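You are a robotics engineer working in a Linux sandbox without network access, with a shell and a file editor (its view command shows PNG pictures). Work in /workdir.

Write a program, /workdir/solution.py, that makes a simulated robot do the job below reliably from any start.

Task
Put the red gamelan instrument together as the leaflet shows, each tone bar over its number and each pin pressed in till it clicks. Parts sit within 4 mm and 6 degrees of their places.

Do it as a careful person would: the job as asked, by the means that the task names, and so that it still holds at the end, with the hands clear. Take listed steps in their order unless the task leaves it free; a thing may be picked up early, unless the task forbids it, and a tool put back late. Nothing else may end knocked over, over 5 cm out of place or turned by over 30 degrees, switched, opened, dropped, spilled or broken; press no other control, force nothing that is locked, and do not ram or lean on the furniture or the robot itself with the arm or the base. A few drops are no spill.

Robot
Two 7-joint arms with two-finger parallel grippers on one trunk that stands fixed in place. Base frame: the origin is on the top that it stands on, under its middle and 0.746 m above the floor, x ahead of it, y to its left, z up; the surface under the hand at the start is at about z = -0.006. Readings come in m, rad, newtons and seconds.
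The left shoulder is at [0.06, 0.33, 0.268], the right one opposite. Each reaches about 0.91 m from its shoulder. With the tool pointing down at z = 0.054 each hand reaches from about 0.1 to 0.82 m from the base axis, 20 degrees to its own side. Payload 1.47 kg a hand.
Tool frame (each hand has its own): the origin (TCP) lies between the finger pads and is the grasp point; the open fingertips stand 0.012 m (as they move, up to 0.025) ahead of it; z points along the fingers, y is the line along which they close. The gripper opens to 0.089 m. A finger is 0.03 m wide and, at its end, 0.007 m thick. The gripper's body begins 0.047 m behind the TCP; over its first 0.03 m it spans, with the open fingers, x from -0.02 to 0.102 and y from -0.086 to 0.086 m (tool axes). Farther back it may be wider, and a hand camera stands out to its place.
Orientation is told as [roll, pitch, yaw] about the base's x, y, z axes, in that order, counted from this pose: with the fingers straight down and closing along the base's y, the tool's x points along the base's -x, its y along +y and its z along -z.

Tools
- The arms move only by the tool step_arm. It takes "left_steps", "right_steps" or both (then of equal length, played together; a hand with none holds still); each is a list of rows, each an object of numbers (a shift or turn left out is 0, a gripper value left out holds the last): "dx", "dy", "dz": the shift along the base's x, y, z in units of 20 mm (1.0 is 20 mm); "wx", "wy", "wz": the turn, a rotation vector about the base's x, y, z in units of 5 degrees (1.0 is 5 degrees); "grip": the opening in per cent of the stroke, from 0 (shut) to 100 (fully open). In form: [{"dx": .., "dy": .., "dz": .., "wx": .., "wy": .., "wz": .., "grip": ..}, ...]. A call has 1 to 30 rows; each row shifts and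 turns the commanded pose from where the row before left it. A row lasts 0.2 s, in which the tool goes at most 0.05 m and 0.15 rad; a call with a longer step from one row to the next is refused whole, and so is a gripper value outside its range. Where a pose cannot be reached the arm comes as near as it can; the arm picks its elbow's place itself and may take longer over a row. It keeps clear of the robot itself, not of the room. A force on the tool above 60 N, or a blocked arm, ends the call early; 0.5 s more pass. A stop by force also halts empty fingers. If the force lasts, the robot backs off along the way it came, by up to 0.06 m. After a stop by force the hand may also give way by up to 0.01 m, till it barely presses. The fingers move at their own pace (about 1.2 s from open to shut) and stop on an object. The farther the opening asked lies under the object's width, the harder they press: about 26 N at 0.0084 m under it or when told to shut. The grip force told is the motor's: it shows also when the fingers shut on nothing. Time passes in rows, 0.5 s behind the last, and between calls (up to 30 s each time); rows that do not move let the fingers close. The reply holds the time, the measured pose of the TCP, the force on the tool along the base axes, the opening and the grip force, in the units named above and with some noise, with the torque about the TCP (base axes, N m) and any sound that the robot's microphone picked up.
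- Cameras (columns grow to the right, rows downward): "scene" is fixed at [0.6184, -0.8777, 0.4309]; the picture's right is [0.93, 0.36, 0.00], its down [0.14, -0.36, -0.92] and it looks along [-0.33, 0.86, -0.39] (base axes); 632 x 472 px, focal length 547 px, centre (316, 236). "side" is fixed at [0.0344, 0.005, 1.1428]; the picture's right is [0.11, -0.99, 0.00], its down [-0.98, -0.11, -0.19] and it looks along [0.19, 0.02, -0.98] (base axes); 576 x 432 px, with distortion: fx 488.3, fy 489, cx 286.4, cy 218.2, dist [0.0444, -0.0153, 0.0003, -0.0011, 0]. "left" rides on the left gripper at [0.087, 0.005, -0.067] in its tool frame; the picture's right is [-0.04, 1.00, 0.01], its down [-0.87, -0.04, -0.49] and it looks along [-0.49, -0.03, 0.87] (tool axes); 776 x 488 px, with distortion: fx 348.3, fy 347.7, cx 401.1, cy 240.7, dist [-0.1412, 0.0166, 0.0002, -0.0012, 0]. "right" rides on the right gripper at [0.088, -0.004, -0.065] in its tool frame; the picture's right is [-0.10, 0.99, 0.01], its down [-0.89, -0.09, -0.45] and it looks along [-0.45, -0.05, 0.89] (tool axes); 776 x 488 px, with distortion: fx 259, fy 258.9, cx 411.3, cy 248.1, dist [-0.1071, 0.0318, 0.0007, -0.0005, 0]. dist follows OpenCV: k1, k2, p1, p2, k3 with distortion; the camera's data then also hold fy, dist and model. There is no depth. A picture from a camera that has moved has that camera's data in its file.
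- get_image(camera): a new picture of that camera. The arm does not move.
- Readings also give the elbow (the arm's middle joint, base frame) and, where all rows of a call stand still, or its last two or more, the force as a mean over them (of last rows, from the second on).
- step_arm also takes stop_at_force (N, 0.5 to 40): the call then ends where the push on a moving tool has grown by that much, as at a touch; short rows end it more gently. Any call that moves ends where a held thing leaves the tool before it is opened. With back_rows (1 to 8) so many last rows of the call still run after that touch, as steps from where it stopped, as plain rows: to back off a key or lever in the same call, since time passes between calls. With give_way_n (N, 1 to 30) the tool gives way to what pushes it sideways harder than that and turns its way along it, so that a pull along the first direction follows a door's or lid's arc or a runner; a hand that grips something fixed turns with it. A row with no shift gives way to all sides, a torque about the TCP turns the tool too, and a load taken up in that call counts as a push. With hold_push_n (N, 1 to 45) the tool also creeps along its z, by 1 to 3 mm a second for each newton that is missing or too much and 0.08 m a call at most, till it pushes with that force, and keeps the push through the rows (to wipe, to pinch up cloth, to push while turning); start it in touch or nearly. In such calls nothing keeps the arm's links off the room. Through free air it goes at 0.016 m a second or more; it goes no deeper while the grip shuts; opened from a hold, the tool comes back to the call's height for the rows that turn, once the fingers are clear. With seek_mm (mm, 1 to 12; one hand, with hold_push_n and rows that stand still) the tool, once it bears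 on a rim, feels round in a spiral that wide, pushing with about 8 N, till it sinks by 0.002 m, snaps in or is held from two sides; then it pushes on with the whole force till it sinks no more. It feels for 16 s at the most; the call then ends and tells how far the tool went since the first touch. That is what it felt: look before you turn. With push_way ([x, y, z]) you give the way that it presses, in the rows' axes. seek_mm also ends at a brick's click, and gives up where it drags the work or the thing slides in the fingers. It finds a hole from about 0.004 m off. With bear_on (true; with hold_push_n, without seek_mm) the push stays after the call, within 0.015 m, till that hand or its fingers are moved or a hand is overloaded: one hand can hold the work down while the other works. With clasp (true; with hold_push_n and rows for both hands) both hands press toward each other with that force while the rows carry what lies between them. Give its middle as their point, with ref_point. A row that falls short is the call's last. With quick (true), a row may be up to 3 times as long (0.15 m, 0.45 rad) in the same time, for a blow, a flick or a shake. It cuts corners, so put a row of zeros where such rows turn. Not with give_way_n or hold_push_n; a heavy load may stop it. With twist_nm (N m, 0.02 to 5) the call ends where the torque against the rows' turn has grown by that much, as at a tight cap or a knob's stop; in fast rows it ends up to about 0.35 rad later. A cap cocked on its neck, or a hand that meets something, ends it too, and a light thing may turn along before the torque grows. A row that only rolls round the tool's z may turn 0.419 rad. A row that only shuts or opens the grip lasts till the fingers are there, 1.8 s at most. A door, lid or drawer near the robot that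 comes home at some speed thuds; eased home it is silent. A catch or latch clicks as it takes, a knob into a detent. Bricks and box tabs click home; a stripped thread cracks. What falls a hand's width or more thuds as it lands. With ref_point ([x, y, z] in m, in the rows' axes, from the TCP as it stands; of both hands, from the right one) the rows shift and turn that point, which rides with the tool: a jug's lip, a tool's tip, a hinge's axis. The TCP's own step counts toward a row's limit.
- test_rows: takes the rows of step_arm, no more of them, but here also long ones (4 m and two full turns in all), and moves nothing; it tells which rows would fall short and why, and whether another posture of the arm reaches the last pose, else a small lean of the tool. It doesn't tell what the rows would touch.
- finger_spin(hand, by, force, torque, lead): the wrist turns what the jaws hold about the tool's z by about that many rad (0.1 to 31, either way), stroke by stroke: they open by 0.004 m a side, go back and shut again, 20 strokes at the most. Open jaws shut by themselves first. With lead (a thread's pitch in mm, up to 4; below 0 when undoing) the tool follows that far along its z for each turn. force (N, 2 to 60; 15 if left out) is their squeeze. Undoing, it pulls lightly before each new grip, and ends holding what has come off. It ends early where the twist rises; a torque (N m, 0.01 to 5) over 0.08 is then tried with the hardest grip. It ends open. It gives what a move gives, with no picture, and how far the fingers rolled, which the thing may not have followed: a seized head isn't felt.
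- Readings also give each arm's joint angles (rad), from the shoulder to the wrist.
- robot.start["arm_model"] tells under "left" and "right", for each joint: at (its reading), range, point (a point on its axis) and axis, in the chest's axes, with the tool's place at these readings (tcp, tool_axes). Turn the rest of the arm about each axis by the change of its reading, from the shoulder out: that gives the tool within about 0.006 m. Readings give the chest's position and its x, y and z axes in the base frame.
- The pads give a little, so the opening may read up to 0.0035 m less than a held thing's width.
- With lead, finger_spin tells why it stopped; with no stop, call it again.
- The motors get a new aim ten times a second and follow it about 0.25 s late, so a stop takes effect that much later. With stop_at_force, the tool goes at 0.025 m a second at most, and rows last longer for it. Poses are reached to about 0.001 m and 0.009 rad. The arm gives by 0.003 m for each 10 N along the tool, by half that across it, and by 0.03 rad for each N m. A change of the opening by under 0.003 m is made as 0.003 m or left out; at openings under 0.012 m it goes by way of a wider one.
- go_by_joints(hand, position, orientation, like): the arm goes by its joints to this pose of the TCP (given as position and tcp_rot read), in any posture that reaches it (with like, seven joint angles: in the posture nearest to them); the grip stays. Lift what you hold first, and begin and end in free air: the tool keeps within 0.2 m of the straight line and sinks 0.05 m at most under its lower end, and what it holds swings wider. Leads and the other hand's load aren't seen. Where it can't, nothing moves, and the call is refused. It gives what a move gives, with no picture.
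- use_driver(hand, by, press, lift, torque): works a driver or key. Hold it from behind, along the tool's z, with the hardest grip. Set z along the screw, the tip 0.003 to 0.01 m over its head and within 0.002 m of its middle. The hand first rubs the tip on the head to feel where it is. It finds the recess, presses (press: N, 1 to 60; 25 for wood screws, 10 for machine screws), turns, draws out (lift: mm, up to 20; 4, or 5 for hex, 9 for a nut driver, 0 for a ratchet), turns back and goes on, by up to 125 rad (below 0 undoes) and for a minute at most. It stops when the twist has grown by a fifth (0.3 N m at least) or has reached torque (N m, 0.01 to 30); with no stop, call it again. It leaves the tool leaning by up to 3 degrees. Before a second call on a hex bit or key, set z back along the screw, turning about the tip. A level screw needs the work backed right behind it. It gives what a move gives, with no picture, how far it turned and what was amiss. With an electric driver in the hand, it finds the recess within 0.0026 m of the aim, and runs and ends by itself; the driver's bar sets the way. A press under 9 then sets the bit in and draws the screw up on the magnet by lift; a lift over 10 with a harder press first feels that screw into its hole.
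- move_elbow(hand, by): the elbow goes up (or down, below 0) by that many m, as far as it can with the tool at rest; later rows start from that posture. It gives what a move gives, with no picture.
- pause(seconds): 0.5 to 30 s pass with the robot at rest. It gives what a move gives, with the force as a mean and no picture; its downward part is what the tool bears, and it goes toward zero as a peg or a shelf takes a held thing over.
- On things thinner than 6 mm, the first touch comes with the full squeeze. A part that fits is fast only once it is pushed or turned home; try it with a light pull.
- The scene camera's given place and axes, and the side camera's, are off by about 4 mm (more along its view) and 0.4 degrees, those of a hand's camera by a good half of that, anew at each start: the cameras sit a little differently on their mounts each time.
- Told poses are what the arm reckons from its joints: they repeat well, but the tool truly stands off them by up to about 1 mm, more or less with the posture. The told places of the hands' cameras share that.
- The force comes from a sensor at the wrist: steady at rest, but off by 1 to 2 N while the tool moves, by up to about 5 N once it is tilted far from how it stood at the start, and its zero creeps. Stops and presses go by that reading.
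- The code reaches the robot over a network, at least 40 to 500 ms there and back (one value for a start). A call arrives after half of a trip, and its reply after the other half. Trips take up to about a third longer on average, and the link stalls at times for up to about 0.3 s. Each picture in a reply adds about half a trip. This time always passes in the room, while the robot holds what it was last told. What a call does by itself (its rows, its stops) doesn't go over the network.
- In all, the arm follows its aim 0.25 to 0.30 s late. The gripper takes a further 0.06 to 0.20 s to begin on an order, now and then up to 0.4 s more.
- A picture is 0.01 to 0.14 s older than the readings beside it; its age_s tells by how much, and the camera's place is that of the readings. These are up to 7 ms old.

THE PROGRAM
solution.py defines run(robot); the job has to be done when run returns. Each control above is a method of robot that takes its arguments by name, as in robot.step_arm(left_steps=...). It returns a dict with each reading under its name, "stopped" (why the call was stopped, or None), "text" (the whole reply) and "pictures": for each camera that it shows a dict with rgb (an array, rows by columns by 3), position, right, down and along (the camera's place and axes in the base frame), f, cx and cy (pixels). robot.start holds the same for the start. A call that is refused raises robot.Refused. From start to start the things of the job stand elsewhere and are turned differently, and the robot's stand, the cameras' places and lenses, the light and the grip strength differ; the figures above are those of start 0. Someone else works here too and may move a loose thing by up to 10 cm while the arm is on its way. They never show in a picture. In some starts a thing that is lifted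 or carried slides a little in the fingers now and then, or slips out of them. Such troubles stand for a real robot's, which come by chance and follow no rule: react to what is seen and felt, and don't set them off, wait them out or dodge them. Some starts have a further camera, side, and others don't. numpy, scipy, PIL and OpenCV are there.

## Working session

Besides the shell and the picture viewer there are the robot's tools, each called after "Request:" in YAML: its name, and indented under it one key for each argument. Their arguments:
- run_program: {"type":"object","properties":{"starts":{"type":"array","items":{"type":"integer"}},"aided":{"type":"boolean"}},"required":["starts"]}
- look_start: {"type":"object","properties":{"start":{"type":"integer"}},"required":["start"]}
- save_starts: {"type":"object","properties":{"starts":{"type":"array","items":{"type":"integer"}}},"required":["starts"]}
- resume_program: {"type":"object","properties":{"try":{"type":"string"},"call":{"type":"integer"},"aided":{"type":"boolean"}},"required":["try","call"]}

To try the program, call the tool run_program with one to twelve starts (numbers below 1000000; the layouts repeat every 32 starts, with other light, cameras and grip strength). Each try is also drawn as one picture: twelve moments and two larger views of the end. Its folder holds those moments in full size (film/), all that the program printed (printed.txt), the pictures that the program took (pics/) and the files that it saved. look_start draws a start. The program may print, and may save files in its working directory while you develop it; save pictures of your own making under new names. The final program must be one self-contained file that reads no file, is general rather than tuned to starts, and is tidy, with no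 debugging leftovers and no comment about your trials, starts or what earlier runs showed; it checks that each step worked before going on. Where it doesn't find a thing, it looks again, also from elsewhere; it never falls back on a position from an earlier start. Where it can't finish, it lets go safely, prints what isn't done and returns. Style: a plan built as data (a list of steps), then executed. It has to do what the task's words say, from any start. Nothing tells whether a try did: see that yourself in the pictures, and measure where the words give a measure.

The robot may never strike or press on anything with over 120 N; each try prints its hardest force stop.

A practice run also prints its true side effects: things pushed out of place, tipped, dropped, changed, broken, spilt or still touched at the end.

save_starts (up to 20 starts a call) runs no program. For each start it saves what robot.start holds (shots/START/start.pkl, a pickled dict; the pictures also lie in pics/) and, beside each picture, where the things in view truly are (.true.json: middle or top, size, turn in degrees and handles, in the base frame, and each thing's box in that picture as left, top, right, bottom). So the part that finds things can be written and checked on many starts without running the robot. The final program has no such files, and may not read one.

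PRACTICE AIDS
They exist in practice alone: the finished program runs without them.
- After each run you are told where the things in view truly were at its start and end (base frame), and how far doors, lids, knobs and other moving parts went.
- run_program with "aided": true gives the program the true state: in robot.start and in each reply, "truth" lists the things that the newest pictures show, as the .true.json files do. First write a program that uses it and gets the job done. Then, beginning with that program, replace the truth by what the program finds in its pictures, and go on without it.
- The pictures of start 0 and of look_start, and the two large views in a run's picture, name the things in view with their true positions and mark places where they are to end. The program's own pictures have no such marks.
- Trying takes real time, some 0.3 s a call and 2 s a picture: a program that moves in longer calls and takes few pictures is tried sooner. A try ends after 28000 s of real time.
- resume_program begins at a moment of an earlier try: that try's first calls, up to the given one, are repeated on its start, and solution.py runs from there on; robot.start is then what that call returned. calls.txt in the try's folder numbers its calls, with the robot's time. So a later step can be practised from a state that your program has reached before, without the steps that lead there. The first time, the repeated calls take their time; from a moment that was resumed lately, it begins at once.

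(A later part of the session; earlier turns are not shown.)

```bash
cd /workdir && wc -l src/*.py && cat src/25_shape.py && cat src/40_kinds.py
```

```text
   135 src/00_geometry.py
   140 src/10_arm.py
   146 src/20_view.py
   117 src/25_shape.py
    38 src/30_trough.py
   373 src/40_kinds.py
   169 src/50_room.py
   225 src/60_body.py
   126 src/70_stock.py
   188 src/80_planner.py
   339 src/90_job.py
  1996 total
class Paint:
    """A surface colour: the mix (tint) in which it stands out, and its bounds.

    The bounds are those of a third of the log brightness, log red/green and log green/blue.
    A middling paint has more of its tint than some backgrounds, and less than others.
    """
    MEASURES = np.array([[1 / 9, 1, 0], [1 / 9, -1, 1], [1 / 9, 0, -1]])

    def __init__(self, tint, low=(-FAR,) * 3, high=(FAR,) * 3, middling=False):
        self.tint, self.low, self.high, self.middling = map(np.array, (tint, low, high, middling))

    def suits(self, colours):
        measures = colours @ self.MEASURES
        return np.clip(1 - np.maximum(self.low - measures, measures - self.high).max(-1) / 0.15, 0, 1)


class Shape:
    """How a thing looks: outlines in its xy plane, drawn out along z or, if round, spun about y.

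    Each piece is (segments, paint, depth, half, wall): how far the paint reaches inward, half the
    piece's thickness, and whether it is a wall rather than a mark on the two faces. Pieces of the
    sunk paint may be hidden while the thing stands up; trust rates them by the others and by how upright it is.
    """

    def __init__(self, pieces, scale=1.0, is_round=False, lenience=0.05, sunk=None, trust=lambda others, up: 0):
        self.is_round, self.lenience, self.trust = is_round, lenience, trust
        self.sunk = np.array([piece[1] is sunk for piece in pieces])
        self.segments = scale * np.concatenate([piece[0] for piece in pieces])
        paints, depth, self.wall = (np.array([p[k] for p in pieces for _ in p[0]]) for k in (1, 2, 4))
        half = np.concatenate([np.broadcast_to(p[3], p[0].shape[:2]) for p in pieces])
        self.paint = Paint(*zip(*((p.tint, p.low, p.high, p.middling) for p in paints)))
        self.depth, self.half = scale * depth, scale * half
        self.middles, self.lengths = self.segments.mean(1), norm(self.segments[:, 1] - self.segments[:, 0])
        self.normals = np.cross(self.segments[:, 1] - self.segments[:, 0], EZ)
        joined = norm(self.segments[:, 0] - np.roll(self.segments[:, 1], 1, 0)) < 1e-6
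        self.joins = np.arange(len(joined))[:, None] - np.c_[joined, 0 * joined]
        self.centre = (self.middles.min(0) + self.middles.max(0)) / 2
        self.radius = norm(self.middles - self.centre).max()
        self.members = np.repeat(np.eye(len(pieces)), [len(piece[0]) for piece in pieces], 0)
        self.members /= self.members.sum(0)

    def edges(self, frames, eye):
        """The segments that show from the eye."""
        if self.is_round:
            spun = axes(frames[..., :3, 1], eye - frames[..., :3, 3])[..., [1, 2, 0]]
            frames = pose(spun, frames[..., :3, 3])
        eye = (eye - frames[..., None, :3, 3]) @ frames[..., :3, :3]
        front = np.where(eye[..., 2] >= 0, 1, -1)
        wall_shows = self.wall & (((eye - self.middles) * self.normals).sum(-1) > 0)
        z = self.half * np.where(wall_shows, -front, front)[..., self.joins]
        local = self.segments + z[..., None] * EZ
        local = np.where(front[..., None, None] > 0, local, local[..., ::-1, :])
        return carry(frames, local.reshape(local.shape[:-3] + (-1, 3))).reshape(local.shape)

    def shares(self, views, frames, width):
        """How well the pictures show each piece at each pose, up to 1."""
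        total, count = np.zeros(frames.shape[:-2] + (1,)), 0.15
        for view in views:
            segments = self.edges(frames, view.eye)
            ends = view.project(segments)
            middle, along = (ends[..., 0, :] + ends[..., 1, :]) / 2, ends[..., 1, :] - ends[..., 0, :]
            zoom = view.focal[0] / norm(frames[..., None, None, :3, 3] - view.eye)
            outward = unit(along)[..., ::-1] * [-1, 1] * zoom
            inside = pick(view.log, middle - outward * np.minimum(width, self.depth)[:, None])
            contrast = ((inside - pick(view.log, middle + outward * width)) * self.paint.tint).sum(-1)
            shows = np.maximum(np.tanh(np.where(self.paint.middling, np.abs(contrast), contrast)), -0.2) * self.paint.suits(inside)
            seen = view.sees(segments[..., 0, :], middle) * norm(along) / (zoom[..., 0] * self.lengths)
            total, count = total + (shows * seen) @ self.members, count + seen @ self.members
        return np.maximum(total / count, 0 * self.sunk)

    def match(self, views, frames, width):
        """The same for the whole thing; every piece has to show."""
        shares = self.shares(views, frames, width)
        credit = self.sunk * self.trust(shares[..., ~self.sunk].mean(-1, keepdims=True), frames[..., 2, 1:2])
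        return np.exp(np.log(np.maximum(shares, credit) + self.lenience).mean(-1)) - self.lenience

    def climb(self, views, frames, widths, freedom=np.ones(6)):
        """Moves each pose to where it matches best, in random steps along the room's axes."""
        random = np.random.default_rng(0)
        for width in widths:
            twists = random.normal(size=(40, 6)) * freedom * np.repeat([0.6 * width, width / self.radius], 3)
            twists *= random.random((40, 6)) < np.linspace(0, 0.7, 40)[:, None] ** 0.5
            pivots = pose(at=carry(frames, self.centre))[:, None]
            trials = pivots @ nudge(twists) @ inv(pivots) @ frames[:, None]
            scores = self.match(views, trials, width)
            frames = trials[np.arange(len(frames)), scores.argmax(1)]
        return frames, scores.max(1)

    def fit(self, views, frame, spread, reaches=(4, 3, 2, 2)):
        """The pose near frame that fits the pictures' edges, and the share of edges that it meets."""
        twist, share = fit_edges(views, lambda t, view: self.edges(frame @ nudge(t), view.eye), self.paint.tint, spread, reaches)
        return frame @ nudge(twist), share


class Blob(Shape):
    """A round patch. Unlike a band of shadow, it stands out along each of its diameters."""

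    def __init__(self, radius, paint, scale):
        rim = circle(radius, 16)
        super().__init__([(rim[k::8], paint, radius / 2, 0, False) for k in range(8)], scale)

    def match(self, views, frames, width):
        shares = self.shares(views, frames, max(width, 0.4 * self.radius))
        return 0.7 * shares.min(-1) + 0.3 * shares.mean(-1)


def best_views(views, points, count):
    """The views that show the points most fully, nearly and steeply."""
    ways = [view.eye - points.mean(0) for view in views]
    merits = [view.sees(points).mean() ** 3 * unit(way)[2] ** 2 / norm(way) for view, way in zip(views, ways)]
    return [views[k] for k in np.argsort(merits)[::-1][:count] if merits[k] > 0.2 * max(merits)]


def top_few(frames, scores, count):
    return frames[np.argsort(-scores)[:count]]


# --------------------------------------------------------------------------
# The kinds of parts: how they look, lie and are held. Each has its length along y.
# --------------------------------------------------------------------------

UPRIGHT, HALF_TURN = turn(EX, np.pi / 2), pose(turn(EZ, np.pi))
LEVEL = np.array([1, 1, 0, 0, 0, 1])
FIT, PASS, SHIFT = range(3)
GRASP = np.dtype([("use", int), ("tool", float, (4, 4)), ("width", float), ("cost", float)])
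BLACK = Paint((-0.5, -1.2, -1.1), (0, -0.33, -0.12), (1.25, 0.17, 0.3))
STEEL = Paint((4.2, -2.3, -0.7), (1.25, -0.28, -0.1), (FAR, 0.12, 0.32), middling=True)
GLINT = Paint((2.0, -1.7, 2.2), STEEL.low, STEEL.high)
GOLD = Paint((1.2, 1.8, -1.0), (1.25, -0.15, 0.2), (FAR, 0.48, FAR))
KNOB = Paint((-2.5, 0, 1.6), (0, -0.33, -0.12), (1.65, 0.42, 0.5))
HOLE = Paint((-1.0, -1.0, 0.5))
JADE = Paint((-1.8, 6.0, -4.2), (0, -FAR, 0.22), (FAR, -0.3, FAR))
CURL = Paint((3.0, 0, 0), (1.25, -0.45, 0.25), (FAR, 0.15, FAR))
WOOD = Paint((2.0, 0, -1.2), (1.15, -0.05, 0.33), (FAR, 0.4, FAR))
BROWN = Paint((3.0, -4.8, 1.4), (1.05, 0.27, 0.2), (1.65, 0.75, FAR), middling=True)


def spun_points(profile, step):
    """Points on the body that the half profile (radius, y) sweeps about y."""
    rim = np.unique(outline(profile, step, closed=False).reshape(-1, 3), axis=0)
    return carry(pose(turn(EY, around(8))), rim).reshape(-1, 3)


def drawn_points(segments, half, layers):
    """Points on the body that is the outline drawn out along z."""
    rim = segments[:, 0]
    face = np.concatenate([rim, rim.mean(0) + 0.66 * (rim - rim.mean(0)), rim.mean(0) + 0.33 * (rim - rim.mean(0))])
    return np.concatenate([face + z * EZ for z in np.linspace(-half, half, layers)])


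def both_sides(profile, step, paint, depth, bulge):
    """The two pieces of a round shape that a half profile gives; seen aslant, its ends bulge."""
    right = outline(profile, step, closed=False)
    return [(side, paint, depth, bulge * np.sqrt(np.max(side[..., 0] ** 2) - side[..., 0] ** 2), True)
            for side in (right, right[::-1, ::-1] * [-1, 1, 1])]


def spots(view, paint, size, z, wanted):
    """Where, at height z, the picture shows spots of that paint and size; the clearest first."""
    sigma = max(0.35 * size * view.focal[0] / (view.eye[2] - z), 1.0)
    value = view.log @ paint.tint.astype(np.float32)
    response = cv2.GaussianBlur(value, (0, 0), 0.6 * sigma) - cv2.GaussianBlur(value, (0, 0), 1.6 * sigma)
    response = cv2.GaussianBlur(np.clip(response, 0, 0.8) * paint.suits(view.log), (0, 0), 0.6 * sigma)
    peaks = (response == ndimage.maximum_filter(response, int(2 * sigma + 4))) & (response > 0.06)
    points = view.at_height(np.argwhere(peaks)[:, ::-1], z)
    keep = wanted(points) & view.sees(points)
    return top_few(points[keep], response[peaks][keep], 40)


class Part:
    """A part as it was last seen."""

    def __init__(self, kind, frame, score=1.0, views=()):
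        self.kind, self.frame, self.score, self.views = kind, frame, score, views

    @property
    def points(self):
        return carry(self.frame, self.kind.points)

    @property
    def corners(self):
        return carry(self.frame, box(*zip(self.kind.points.min(0), self.kind.points.max(0))))

    @property
    def centre(self):
        return carry(self.frame, self.kind.shape.centre)

    def overlap(self, others):
        """How much of the part lies over the others in its views; a phantom is pieced together from them."""
        return np.mean([KDTree(unit(cloud(others) - view.eye)).query(unit(self.points - view.eye))[0]
                        < 0.002 / norm(self.centre - view.eye) for view in self.views])


def cloud(parts):
    return np.concatenate([np.full((1, 3), FAR)] + [part.points for part in parts])


def clearest(parts):
    return max(parts, key=lambda part: part.score)


class Kind:
    """What all kinds share: a clue leads to poses, which are tried against several views.

    A clue is (paint, size, poses about the spot); heights are those that a spot may have. A match
    that scores enough is worth a closer look; one that scores sure is believed.
    A grasp is of use to FIT the part, to PASS it to the other hand, or just to SHIFT it.
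    """
    view_count, view_spread, heart, spins, shift_cost, freedom = 4, 0.1, np.zeros(3), pose()[None], 8, np.ones(6)

    def __init__(self, scale):
        self.scale, self.family = scale, [self]

    def pinches(self, use, y, depth, x=(0,), roll=(0,), yaw=(0,), tilt=(0,), slide=(0,), toll=0):
        """Grasps that come from +z and close along x, but for these mm and degrees; first values are best."""
        lists = y, depth, x, roll, yaw, tilt, slide
        y, depth, x, roll, yaw, tilt, slide = values = np.array(combos(*lists), float)
        cost = toll + np.array([0.03, 0.25, 0.03, 0, 0.003, 0.005, 0.06]) @ np.abs(values - values[:, :1])
        rot = turn(EY, roll * DEGREE) @ turn(EZ, yaw * DEGREE) @ turn(EX, tilt * DEGREE) @ axes(-EZ, EY)
        tips = pose(rot, np.c_[x, y, 0 * x] * MM * self.scale) @ pose(at=np.c_[slide, 0 * x, depth] * MM * self.scale)
        tips = np.concatenate([tips, tips @ HALF_TURN])
        local = carry(inv(tips), self.points)
        between_pads = (np.abs(local[..., 0]) < FINGER_HALF + 0.0015) & (local[..., 2] < 0.002)
        low, high = local[..., 1].min(1, where=between_pads, initial=FAR), local[..., 1].max(1, where=between_pads, initial=-FAR)
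        grasps = np.zeros(len(tips), GRASP)
        grasps["use"], grasps["cost"], grasps["width"] = use, np.tile(cost, 2), np.clip(high - low, 0, STROKE)
        grasps["tool"] = tips @ pose(at=np.c_[0 * low, (low + high) / 2, -tip_reach(grasps["width"])])
        return grasps[(high > low) & (high - low < STROKE - 0.01)]

    def guesses(self, views, table_z, wanted):
        """For each spot, the poses that suit its own picture best, at each height that it may have."""
        heights = table_z + self.scale * np.array(self.heights)
        for view, (paint, size, rests) in itertools.product(views, self.clues):
            for spot in spots(view, paint, size, heights[0], wanted):
                frames = shifted(rests, spot)
                scores = self.rough.match([view], frames, self.slack)
                if scores.max() > 0.6 * self.enough:
                    ways = (heights - heights[0])[:, None] * (view.eye - spot) / (view.eye - spot)[2]
                    yield shifted(top_few(frames, scores, 4)[:, None], ways).reshape(-1, 4, 4)

    def find(self, views, table_z, wanted, tries, others=(), again=()):
        """The parts in the wanted region, besides those others; some may have been found again already."""
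        leads, found, kept = [], [*others, *again], list(others)
        for frames in self.guesses(views, table_z, wanted):
            near = best_views(views, carry(frames[0], self.shape.middles), self.view_count)
            above = carry(frames, self.shape.middles)[..., 2].min(1) > table_z - 0.005
            scores = self.rough.match(near, frames, self.slack) * above
            leads.append((scores.max(), top_few(frames, scores, 3), near))
        for _, frames, near in sorted(leads, key=lambda lead: -lead[0]):
            rivals = [part.score for part in found if near and self.same(frames[0], part.frame, near)]
            if near and len(found) < tries + len(others) + len(again) and len(rivals) < 2 and max(rivals, default=0) < 0.65:
                found.append(self.polish(near, frames))
        found = [part.kind.settle(part, table_z) for part in found[len(others):] if part.score > self.enough]
        for part in sorted(found, key=lambda part: -part.score):
            rests = -0.005 < part.points[:, 2].min() - table_z < 0.09
            if rests and part.overlap(kept) < 0.42 and not any(self.same(part.frame, other.frame, part.views) for other in kept):
                kept.append(part)
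        return kept[len(others):]

    def settle(self, part, table_z):
        """The part laid level and, if it is about that low, on the table, provided that its pictures agree."""
< truncated lines 275-287 >
...uld have this pose, slid on the level; None if they don't."""
        frames, _ = self.shape.climb(views, np.array([frame] * 3), np.geomspace(0.008, 0.002, 8), LEVEL)
        upward = np.abs(frame[2, :3]) > 0.7
        spread = np.r_[np.where(upward, 0.0003, 0.001), np.where(upward, 0.02, 0.003)]
        fits = [self.shape.fit(views, start, spread, (6, 4, 3, 2)) for start in (frame, *frames)]
        seen, share = max(fits, key=lambda fit: fit[1] + 0.15 * (fit is fits[0]))
        return seen if share > 0.4 else None

    def sits(self, views, seat):
        seen = self.seen_near(views, seat)
        return seen is not None and norm(carry(seen - seat, self.points)).max() < 0.0045

    def shows(self, view, frame):
        """Whether this one close view shows the part in about that pose."""
        fitted, share = self.shape.fit([view], frame, [0.0003] * 3 + [0.003] * 3, (6, 4, 3))
        return share > 0.35 or self.shape.match([view], np.array([fitted, frame]), 0.003).max() > 0.3

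    def polish(self, views, frames):
        frames, scores = self.shape.climb(views, frames, np.geomspace(1.2 * self.slack, 0.002, 7), self.freedom)
        frame, _ = self.shape.fit(views, frames[scores.argmax()], 1e-6 + self.freedom * np.repeat([0.003, 0.1], 3), (3, 2, 2))
        if self.shape.is_round:
            frame = pose(axes(frame[:3, 1], EZ + 1e-6)[:, [1, 2, 0]], frame[:3, 3])
        return Part(self, frame, self.shape.match(views, frame, 0.002), views)

    def same(self, a, b, views):
        """Whether the two poses cover each other in so many views that they are one thing."""
        a, b = carry(a, self.heart), carry(b, self.heart)
        return np.mean([norm(np.cross(a - b, unit(a - view.eye))) < self.apart for view in views]) > 0.4


class Bar(Kind):
    """The frame lies in the middle; the number reads with +y as its top."""
    heights = (0.025, 0.004, 0.045, 0.063)
    slack, enough, sure, apart = 0.004, 0.35, 0.55, 0.025
    NUMBERS = [[(-5, 7), (1, 11), (1, -10), (-5, -10), (7, -10)],
               [(-6, 7), (-2, 10.5), (3, 10), (6, 6), (4, 1), (-4, -6), (-6, -10), (7, -10)],
               [(-6, 7), (-1, 10.5), (5, 8), (5, 3), (-1, 0.5), (6, -3), (6, -7), (0, -10), (-6, -7)],
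               [(8, -5), (-8, -5), (3, 11), (3.5, -11)],
               [(6, 10.5), (-4, 10.5), (-5, 1), (1, 3), (6, 0), (6, -6), (0, -10), (-6, -7)],
               [(5, 8), (0, 10.5), (-5, 6), (-6, -3), (-2, -10), (4, -9), (6, -4), (3, 2), (-5, 0)],
               [(-7, 10.5), (6, 10.5), (0, -1), (-2, -11)]]

    def __init__(self, scale, index, family):
        self.name, self.scale, self.family = f"tone bar {index + 1}", scale, family
        self.hole_y, half = scale * BAR_HOLE_Y[index], BAR_HOLE_Y[index] + 0.026
        side, end = (outline(line, 0.013, closed=False) for line in ([(0.019, -half), (0.019, half)], [(-0.019, -half), (0.019, -half)]))
        pieces = [(side, GOLD, 0.008, 0.004, False), (end, GOLD, 0.008, 0.004, False),
                  (circle(0.004, 6) - BAR_HOLE_Y[index] * EY, HOLE, 0.004, 0.004, False)]
        pieces += [(segments * [-1, -1, 1], *rest) for segments, *rest in pieces]
        self.shape, self.rough = Shape(pieces, scale), Shape(pieces[:4], scale)
        self.points = scale * drawn_points(rectangle(0.019, half, 0.004), 0.004, 2)
        self.clues = [(HOLE, 0.008, pose(turn(EZ, around(72))) @ pose(at=self.hole_y * EY))]
        self.number = scale * (outline(np.array(self.NUMBERS[index]) * MM, MM, closed=False).mean(1) + 0.004 * EZ)
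        self.grasps = np.concatenate(
            [self.pinches(use, y=(0, -11, 11, -22, 22, -33, 33, -44, 44), depth=(4.5, 3)) for use in (FIT, SHIFT)]
            + [self.pinches(use, y=side * np.array([10, 0, 20, -10]), depth=(depth, depth - 1.5), tilt=[side * tilt], toll=4)
               for use in (FIT, SHIFT) for side in (1, -1) for tilt, depth in ((15, 0.5), (28, -3), (40, -6.5))]
            + [self.pinches(SHIFT, y=(-42, 42), depth=[6], roll=(-15, 15, -25, 25), tilt=(0, -15, 15, -30, 30), toll=6)])

    def polish(self, views, frames):
        """Tells the bars apart by their length, counted from the hole that gave the clue."""
        frame = top_few(*self.rough.climb(views, frames, [self.slack] * 3), 1)[0]
        trials = [(bar, frame @ pose(at=(bar.hole_y - self.hole_y) * EY)) for bar in self.family]
        trials.sort(key=lambda trial: -trial[0].shape.match(views, trial[1], self.slack))
        part = clearest([Kind.polish(bar, views, frame[None]) for bar, frame in trials[:3]])
        part.frame = max((part.frame, part.frame @ HALF_TURN), key=lambda f: part.kind.ink(views, f))
        return part

    def ink(self, views, frame):
        """How much ink lies along the strokes of the number."""
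        strokes = carry(frame, self.number)
        return -sum(view.colour(strokes)[:, :2].mean() for view in views if view.sees(frame[:3, 3]))


class Knob(Kind):
    """The head of a pin that stands in a hole, in wood or brass; nothing else of the pin shows then."""
    heights, freedom = (0.042, 0.036, 0.049, 0.078, 0.086, 0.094), np.array([1, 1, 1, 0, 0, 0])
    slack, enough, apart = 0.003, 0.6, 0.009

    def __init__(self, scale):
        super().__init__(scale)
        self.shape = self.rough = Shape([(arc - 0.002 * EZ, KNOB, 0.003, 0.0065, True) for arc in np.split(circle(0.007, 16), 8)], scale)
        self.points, self.clues = self.shape.middles, [(Paint(KNOB.tint), 0.015, pose()[None])]


class Pin(Kind):
    """The frame lies in the middle of the head; the shaft points along -y."""
    name = "pin"
    heights = (0.0075, 0.018, 0.03, 0.042, 0.063, 0.075, 0.095)
    slack, enough, sure, apart = 0.003, 0.35, 0.58, 0.009
    spins, shift_cost = pose(turn(EY, around(24))), 5.5
    HEAD = np.array([(2.5, -8), (6, -8), (7.5, -8), (7.5, 4), (6.6, 5.2), (4.5, 8), (0, 8)]) * MM
    SHAFT = np.array([(0.6, -42), (2.5, -37), (2.5, -25), (2.5, -8)]) * MM

    def __init__(self, scale):
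        super().__init__(scale)
        dark = 0.9 * self.HEAD
        pieces = [*both_sides(dark[:4], 0.004, BLACK, 0.005, 1.06), *both_sides(dark[3:], 0.006, BLACK, 0.005, 0.95),
                  *both_sides(self.SHAFT[:3], 0.006, STEEL, 0.0025, 0), *both_sides(self.SHAFT[2:], 0.005, STEEL, 0.0025, 0),
                  (outline([(-MM, -0.04), (MM, -0.04)], 1, closed=False), STEEL, 0.003, 0, True)]
        self.shape = self.rough = Shape(pieces, scale, True, 0.3, STEEL, lambda head, up: 0.6 * head ** 3 * (up > 0.97))
        self.knob = Knob(scale)
        self.points = scale * spun_points(np.concatenate([self.SHAFT, self.HEAD[1:]]), 0.003)
        lying = pose(turn(EZ, around(48)))
        leaning = [pose(turn(EZ, around(count)) @ turn(EX, slope * DEGREE)) for count, slope in ((24, -40), (16, 35), (12, 65), (1, 90), (1, -90))]
        self.clues = [(BLACK, 0.015, np.concatenate([lying, *leaning])),
                      (GLINT, 0.005, np.concatenate([lying @ pose(at=y * EY) for y in np.arange(0.012, 0.04, 0.005)]))]
        slides, rolls = (0, -5, 5, -10, 10, -13, 13, -17, 17), (0, -14, 14, -26, 26, -38, 38)
        endwise = self.pinches(SHIFT, y=[-17], depth=(6, 4.5, 3), roll=rolls, yaw=(90, 82, 98, 75, 105), slide=slides, toll=1)
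        ends = carry(inv(endwise["tool"]), scale * box([0], (self.SHAFT[0, 1], 0), [0]))
        self.grasps = np.concatenate([
            *(self.pinches(FIT, y=[0], depth=[5.5 - abs(tilt) / 30], roll=range(0, 180, 15), tilt=[tilt - 90],
                           slide=[0.3 * tilt], toll=abs(tilt) / 60) for tilt in (0, 15, -15, 30, -30)),
            self.pinches(PASS, y=(-28, -33, -39, -44), depth=(6.5, 4.5, 3), roll=(0, -10, 10, -20, 20, -30, 30), tilt=(0, -12, 12, 25)),
            *(self.pinches(use, y=(-35, -40), depth=np.array([6, 4.5]) / np.cos(tilt * DEGREE), yaw=yaws, tilt=[tilt], slide=[15.5], toll=2)
              for tilt in (35, 44) for use, yaws in ((PASS, [0]), (SHIFT, (20, -20, 40, -40)))),
            self.pinches(PASS, y=[-36], depth=(12, 6), roll=range(0, 360, 30), tilt=(45, 65, 90), toll=1),
            self.pinches(SHIFT, y=[-2], depth=(6, 4, 2.5), roll=rolls[:3], tilt=(0, -15, 15, -30, 30, -42, 42, -60), slide=slides),
            self.pinches(SHIFT, y=[-8], depth=(6, 4, 2.5), roll=rolls[:5], yaw=(20, -20, 45, -45), slide=slides, toll=0.3),
            endwise[(np.abs(ends[..., 0]) < FINGER_HALF + np.array([-0.0015, 0.001])).all(1)]])
        self.grasps = self.grasps[(self.grasps["use"] != PASS) | (self.grasps["width"] < 0.008)]

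    def find(self, views, table_z, wanted, tries, others=(), again=()):
        standing = [Part(self, knob.frame @ pose(UPRIGHT), knob.score, knob.views) for knob in self.knob.find(views, table_z, wanted, tries, others)]
        return standing + super().find(views, table_z, wanted, tries, [*others, *standing], again)

    def shows(self, view, frame):
        return super().shows(view, frame) or (frame[2, 1] > 0.99 and self.knob.shows(view, pose(at=frame[:3, 3])))

    def sits(self, views, seat):
        """A pin need not be pressed home yet."""
        knob = self.knob.polish(views, pose(at=seat[:3, 3] + box([0], [0], (0, 0.007, 0.014))))
        return knob.score > 0.5 and norm(knob.frame[:3, 3] - seat[:3, 3]) < PIN_ENGAGED * self.scale


class Scroll(Kind):
    """The frame lies in the middle of the shoulder; the tenon points along -y, the head leans to -x."""
    name = "scroll"
    heights, view_count, heart = (0.035, 0.021, 0.05, 0.065), 6, np.array([-0.01, 0.034, 0])
    slack, enough, sure, apart, view_spread = 0.006, 0.23, 0.42, 0.03, 0.16
    BODY = np.array([(14, 0), (14, 19), (5.5, 34), (4, 40), (3, 56), (-1, 63), (-10, 70.5), (-16, 71.5),
                     (-26, 69.5), (-31, 67), (-37, 56), (-39, 47), (-34, 28), (-21, 13), (-16.5, 0)]) * MM
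    TENON = np.array([(-8.8, -1), (-8.8, -18), (-6.8, -22), (6.8, -22), (8.8, -18), (8.8, -1)]) * MM
    EYE = np.array([-18.7, 50.6, 0]) * MM

    def __init__(self, scale):
        super().__init__(scale)
        angle = np.linspace(1, 11.35 ** 1.6, 18) ** (1 / 1.6)
        curl = (2.55 + angle[:, None] * 5 / np.pi) * heading(angle)[:, :2] + self.EYE[:2] / MM
        line = outline(np.concatenate([curl, [(-1.2, 5)]]) * MM, 0.009, closed=False)
        edge = 0.0009 * unit(np.cross(line[:, 1] - line[:, 0], EZ))[:, None]
        pieces = [(outline(self.BODY, 0.009, closed=False), JADE, 0.008, 0.02, True),
                  (outline(self.TENON, 0.006), WOOD, 0.006, 0.0137, True),
                  (np.concatenate([line + edge, (line - edge)[:, ::-1]]), CURL, 0.0009, 0.02, False)]
        self.shape, self.rough = (Shape(some, scale, False, 1, WOOD, lambda body, up: 0.9 * body * (up > 0.7)) for some in (pieces, pieces[:2]))
        self.points = scale * np.concatenate([drawn_points(outline(self.BODY, 0.004), 0.02, 9),
                                              drawn_points(outline(self.TENON, 0.004), 0.0137, 6)])
        flips = turn(EX, np.array([0, np.pi]))
        tips = np.concatenate([flips, UPRIGHT @ turn(EZ, np.array([0, 62, -45, -105]) * DEGREE)])
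        rests, whirls = (pose((turn(EZ, around(24))[:, None] @ turns).reshape(-1, 3, 3)) for turns in (tips, flips))
        self.clues = [(JADE, 0.05, rests @ pose(at=-self.heart))]
        self.tumbles = pose(at=self.heart) @ pose(Rotation.random(1200, 0).as_matrix()) @ pose(at=-self.heart)
        self.whirls = pose(at=scale * self.EYE) @ whirls @ pose(at=-scale * self.EYE)
        self.grasps = np.concatenate([
            self.pinches(FIT, x=[-12], y=[55], depth=(12, 7), roll=[90], tilt=(-90, -72, -108, -55, -125)),
            self.pinches(PASS, y=(-20, -24), depth=(12, 7, 2), roll=(0, 90, 180, 270), tilt=(0, 15, 30)),
            self.pinches(PASS, y=[-27], depth=(4, 0), roll=(0, 90, 180, 270), tilt=[-20], toll=9),
            self.pinches(SHIFT, x=[-15], y=(48, 56), depth=(8, 0), roll=(0, 180, 20, 160, 200, 340),
                         yaw=(0, -30, 30, -60, 60), tilt=(0, -20, 20, -38, 38)),
            self.pinches(SHIFT, x=[-12], y=(38, 50), depth=(4, -4), roll=[90], tilt=range(-180, 180, 20))])
        self.grasps = self.grasps[(self.grasps["use"] != PASS) | (self.grasps["width"] < 0.028 * scale)]

    def shows(self, view, frame):
        """Seen edge on, a scroll has little outline to go by; then its colour tells."""
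        points = carry(frame, self.points[self.points[:, 1] > 0.005] * 0.85 + 0.15 * self.heart)
        return super().shows(view, frame) or np.mean(JADE.suits(view.colour(points)) + ~view.sees(points) > 0.5) > 0.6

    def polish(self, views, frames):
        """A scroll may lean any way, and looks much alike when whirled about its round head: all such turns are tried."""
        hits = [super().polish(views, frames)]
        frames, scores = self.rough.climb(views, frames, [self.slack] * 4)
        frame = frames[scores.argmax()]
        for turns in (self.tumbles, self.whirls, self.tumbles, self.whirls):
            if scores.max() > 0.3 and clearest(hits).score < 0.7:
                frames = top_few(frame @ turns, self.rough.match(views, frame @ turns, 1.3 * self.slack), 24)
                frames, _ = self.rough.climb(views, frames, np.geomspace(1.3, 0.6, 5) * self.slack)
                frames = top_few(*self.shape.climb(views, frames, [0.6 * self.slack]), 4)
                hits += [Kind.polish(self, views, frame[None]) for frame in frames]
                frame = clearest(hits).frame
        return clearest(hits)


class Mallet(Kind):
    """The frame lies in the middle; the head is at +y."""
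    name = "mallet"
    heights = (0.022, 0.017, 0.028, 0.036)
    slack, enough, sure, apart, spins = 0.005, 0.35, 0.5, 0.05, pose(turn(EY, around(36)))
    HANDLE = np.array([(0, -90), (6.5, -89), (6.5, 65)]) * MM
    HEAD = np.array([(6.5, 65), (12, 65), (17.5, 73), (17.5, 82), (12, 90), (0, 90)]) * MM

    def __init__(self, scale):
        super().__init__(scale)
        pieces = both_sides(self.HANDLE, 0.014, BROWN, 0.005, 1) + both_sides(self.HEAD, 0.007, WOOD, 0.008, 0.75)
        self.shape = self.rough = Shape(pieces, scale, True)
        self.points = scale * spun_points(np.concatenate([self.HANDLE, self.HEAD[1:]]), 0.004)
        self.clues = [(WOOD, 0.028, pose(turn(EZ, around(90))) @ pose(at=-0.0775 * scale * EY))]
        self.grasps = np.concatenate([self.pinches(FIT, y=(14, 8, 2), depth=(7, 5), roll=(0, -10, 10, -20, 20)),
                                      self.pinches(SHIFT, y=(30, 44, 0, -25), depth=(6, 4), roll=(0, -20, 20, -35, 35),
                                                   tilt=(0, -20, 20, -35, 35))])

    def sits(self, views, seat):
        """The cradles leave the mallet free lengthwise, so that is measured closely."""
        part = self.polish(views, seat[None])
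        miss = carry(part.frame - seat, box([0], (-0.04, 0.04), [0]))
        return part.score > self.enough and norm(miss).max() < 0.005 and abs(miss[0] @ seat[:3, 1]) < 0.0023
```

```bash
cd /workdir && cat exp/hd2.py exp/hd.py exp/at.py && cat dev.py && cat ed.py
```

```text
from dev import *
np.set_printoptions(precision=2)
DARK=Paint(BLACK.tint,(0,-0.2,-0.12),(1.25,0.25,0.33))
class Head(Kind):
    heights, freedom = (0.0075, 0.018, 0.03, 0.042, 0.055, 0.075), np.array([1, 1, 1, 0, 0, 0])
    slack, enough, apart = 0.0035, 0.4, 0.009
    name='head'
    def __init__(self, scale):
        super().__init__(scale)
        self.shape = self.rough = Blob(0.0085,DARK,scale)
        self.points, self.clues = self.shape.middles, [(DARK, 0.015, pose()[None])]
    def polish(self, views, frames):
        frames, scores = self.shape.climb(views, frames, [self.slack]*5, self.freedom)
        return Part(self, frames[scores.argmax()], scores.max(), views)
    def settle(self, part, table_z): return part
ims=[]; known=[]
runs=sys.argv[1].split(','); stride=int(sys.argv[2])
for r in runs:
  for f in evs(r,'take_stock')[::stride]:
    VIEWS.clear(); c=undump(f); kind,views=c['args'][:2]
    if kind.name!='pin': continue
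    job=c['job']; room=job.room; H=Head(kind.scale); t=time.time()
    seated=[Part(kind,p.frame) for p in room.seated if p.kind is kind]
    heads=H.find(views,room.table_z,lambda P:room.on_table(P),20,seated); t=time.time()-t
    if len(views)>3 and not job.stock.loose or not any(p.kind is kind for p in job.stock.loose): job.stock.take_stock(*c['args'])
    B=[p for p in job.stock.believed if p.kind is kind]; out=[]
    for h in heads:
        if len(h.views)<3: continue
        if any(norm(h.frame[:3,3]-p.frame[:3,3])<0.012 for p in B): known.append(h.score); out.append(f'({h.score:.2f})')
        else:
            out.append(show(h)+f'x{len(h.views)}')
            if h.score>0.45:
                v=h.views[0]; im=crop(v,over(v,[h],3),h.centre,0.04,3,150); cv2.putText(im,f'{r[-2:]} {h.score:.2f} x{len(h.views)}',(2,12),0,0.4,(0,255,255)); ims.append(im)
    if out: print(r,f.split('/')[-1].split('_')[0],len(views),f'{t:.1f}s',*out)
print(np.percentile(known,[0,5,25,50]))
mont(ims[:64],'v/a.png',8)
from dev import *
np.set_printoptions(precision=2)
exec(open('exp/tk.py').read().split('for a in')[0].split('\n',2)[2])
def best_about(kind,views,head,tz):
    d=Rotation.random(600,0).apply(EY); F=pose(axes(d,EZ+1e-6)[...,[1,2,0]],head); F=F[carry(F,kind.shape.middles)[...,2].min(1)>tz-0.003]
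    F=top_few(F,kind.shape.match(views,F,0.003),6); return clearest([kind.polish(views,f[None]) for f in F])
for r,e,h in [('026_start64',141,(577,345,2)),('026_start64',150,(577,345,2)),('026_start74',102,(505,-35,36)),('026_start74',107,(505,-35,36))]:
    c=ev(r,e); kind,views=c['args'][:2]; p=best_about(kind,views,np.array(h)*MM,c['job'].room.table_z)
    p=clearest([p,best_about(kind,views,p.frame[:3,3],c['job'].room.table_z)])
    s=shares(kind.shape,views,p.frame); print(r,e,show(p),p.frame[:3,1],s[:9],s[9:])
    k=kind.knob.polish(views,pose(at=p.frame[:3,3])[None]); print('   knob',k.score, k.frame[:3,3]*1e3,[v.colour(p.frame[:3,3][None])@Paint.MEASURES for v in views])
for r,es in [('026_start64',(113,115,117,139,143,147,162)),('026_start74',(127,133,139,145,147,153,157))]:
  for e in es:
    c=ev(r,e); kind,views=c['args'][:2]
    for p in c['job'].stock.take_stock(*c['args'])[:1]:
        s=shares(kind.shape,views,p.frame); print(r,e,show(p),s[:9],s[9:])
# at.py run:e:x,y,z ... : views of a take_stock event round a point, with what is found now
from dev import *
np.set_printoptions(precision=2); ims=[]
for a in sys.argv[1:]:
    r,e,p=a.split(':'); cen=np.array(eval(p))*MM; c=ev(r,e); st=c['job'].stock; kind,views=c['args'][:2]; f=st.take_stock(*c['args'])
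    print(a,[ (show(p),p.frame[:3,1]) for p in f if norm(p.centre-cen)<0.06])
    V=(views if len(views)<4 else best_views(views,cen[None],3))
    for v in V:
        im=crop(v,over(v,f,4,draw(v,np.zeros((1,2,3)),4)),cen,float(os.environ.get('R',0.05)),4,300); ims.append((255*(im/255)**float(os.environ.get('G',0.7))).astype(np.uint8))
    while len(ims)%3: ims.append(ims[0]*0)
mont(ims,'v/a.png',3)
import glob,pickle,sys,time
from data import *
from mont import mont
_src=''.join(open(f).read() for f in sorted(glob.glob('/workdir/src/*.py')))+'\nOPT = {}\n'+open('/workdir/tap.py').read()
open('/tmp/all.py','w').write(_src); exec(compile(_src,'/tmp/all.py','exec'))
def ev(run,n): return undump(glob.glob(f'/workdir/runs/{run}/d/e{n}_*')[0])
def evs(run,name): return sorted(glob.glob(f'/workdir/runs/{run}/d/e*_{name}.gz'),key=lambda f:(f.split('/')[3],int(f.split('/e')[-1].split('_')[0])))
np.set_printoptions(precision=3,suppress=True,linewidth=170)
def tool_of(st,h): return pose(Rotation.from_euler('xyz',st[h+'_tcp_rot']).as_matrix()@TOOL_DOWN,st[h+'_position'])
def views_of(s):
    L=load(s); st0=pickle.load(open(f'/workdir/shots/{s}/start.pkl','rb')); arms={h:Arm(h,st0) for h in HANDS}; out=[]
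    for p in L:
        st=p['state']; h=p['cam']; o=OTHER[h]
        balls=np.concatenate([MAST]+[a.column for a in arms.values()]+[arms[k].link_balls(np.array([st[k+'_joint angles']]))[0] for k in HANDS]+[place_balls(tool_of(st,o),hand_balls(0.089))])
        v=View(h,p,[Solid(carry(tool_of(st,h),b)) for b in hand_boxes(st[h+'_gripper_width'],0.003)],balls); v.tag=p['tag']; v.raw=p['rgb']; v.state=st; out.append(v)
    import tru
    return out,tru.truth(s)
def draw(v,segs,scale=2,col=(255,255,255),im=None):
    if im is None: im=cv2.resize(np.ascontiguousarray(v.rgb[...,::-1].astype(np.uint8)),None,fx=scale,fy=scale,interpolation=cv2.INTER_CUBIC)
    P=((v.project(segs)+0.5)*scale-0.5)*16
    for (a,b),ok in zip(P.astype(int),v.sees(segs.mean(1))):
        if ok and a.min()>0 and b.min()>0: cv2.line(im,tuple(a),tuple(((a+b)//2)),col,1,cv2.LINE_AA,4)
    return im
def crop(v,im,p,r,scale=2,out=None):
    c=v.project(np.asarray(p))*scale; r=int(r/norm(p-v.eye)*v.focal[0]*scale)
    c=cv2.getRectSubPix(im,(2*r,2*r),tuple(np.clip(c,0,np.array(im.shape[1::-1])-1).astype(float)))
    return c if out is None else cv2.resize(c,(out,out),interpolation=cv2.INTER_CUBIC if out>2*r else cv2.INTER_AREA)
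def quick_cal(V,t):
    sc=t['size'][0]/0.49; yaw=np.radians(t['yaw'])
    F=pose(turn(EZ,yaw),[*t['centre'][:2],t['foot_top_z'][0]+0.0555*sc])@pose(at=[0,0.025*sc,0])
    def model(p,v):
        k=5+6*HANDS.index(v.camera)
        return carry(v.frame@inv(nudge(p[k:k+6]))@inv(v.frame)@F@pose(turn(EZ,p[3])*(sc+p[4]),p[:3]),TROUGH.segments)
    m=[2*MM,2*MM,3*MM,.005,.005,.005]
    p,q=fit_edges(V,model,TROUGH.paint.tint,[.01,.01,.01,.03,.002]+m+m,[8,6,4,3,2,2])
    for v in V: k=5+6*HANDS.index(v.camera); v.frame=v.frame@nudge(p[k:k+6])
    return F@pose(turn(EZ,p[3]),p[:3]),sc+p[4]
def plane(v,F,sc,xr,yr,res,step=None):
    xs=np.arange(xr[0],xr[1],res); ys=np.arange(yr[1],yr[0],-res)
    X=carry(F,np.stack([*np.meshgrid(xs,ys),np.zeros((len(ys),len(xs)))],-1)*MM*sc); uv=v.project(X).astype(np.float32)
    im=cv2.remap(np.ascontiguousarray(v.raw[...,::-1]),uv[...,0],uv[...,1],cv2.INTER_CUBIC)
    if step:
        for x in np.arange(np.ceil(xr[0]/step)*step,xr[1],step):
            c=int(round((x-xr[0])/res)); im[::5,min(c,im.shape[1]-1)]=255; cv2.putText(im,f'{x:.0f}',(c,10),0,0.35,(0,255,255),1)
        for y in np.arange(np.ceil(yr[0]/step)*step,yr[1],step):
            r=int(round((yr[1]-y)/res)); im[min(r,im.shape[0]-1),::5]=255; cv2.putText(im,f'{y:.0f}',(0,r),0,0.35,(0,255,255),1)
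    return im
import os
def prepared(s):
    f=f'/tmp/prep{s}.pkl'
    if os.path.exists(f):
        D,tr,F,sc=pickle.load(open(f,'rb')); V=[]
        for d in D:
            v=View.__new__(View); v.__dict__.update(d); v.rgb=cv2.GaussianBlur(v.raw.astype(np.float32),(0,0),0.6); v.log=np.log(v.rgb+12); V.append(v)
        return V,tr,F,sc
    import tru
    V,tr=views_of(s); room=Room(); O=[v for v in V if v.tag=='over']; room.find_trough(O); room.find_furniture(O,[Arm(h,tru.start(s)) for h in HANDS])
    for v in V: v.block(room.screens)
    room.calibrate(V); F,sc=room.trough,room.scale
    pickle.dump(([{k:x for k,x in v.__dict__.items() if k not in('rgb','log')} for v in V],tr,F,sc),open(f,'wb')); return V,tr,F,sc
def pic(run,n):
    return cv2.imdecode(pickle.load(open(f'/workdir/runs/{run}/d/v{n}.pkl','rb'))[1]['rgb'],1)[...,::-1].copy()
def over(v,parts,scale=1,im=None,col=(255,0,255)):
    for p in parts: im=draw(v,p.kind.shape.edges(p.frame,v.eye),scale,col,im)
    return im
def raw_view(run,n,job):
    cam,p=pickle.load(open(f'/workdir/runs/{run}/d/v{n}.pkl','rb')); p['rgb']=cv2.imdecode(p['rgb'],1); v=View(cam,p,[],MAST[:1]); v.raw=p['rgb']
    if cam in job.room.camera_fixes: v.correct(*job.room.camera_fixes[cam])
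    return v
def sub(p,a,b,n=1):
    p='/workdir/'+p if p.endswith('.py') else __import__('glob').glob(f'/workdir/src/*{p}.py')[0]; s=open(p).read()
    assert s.count(a)>=1,('missing',a); assert n==0 or s.count(a)==n,('count',s.count(a),a); open(p,'w').write(s.replace(a,b))
def span(p,a,b,new):
    p=__import__('glob').glob(f'/workdir/src/*{p}.py')[0]; s=open(p).read(); i=s.index(a); j=s.index(b,i+1) if b else len(s); open(p,'w').write(s[:i]+new+s[j:])
```

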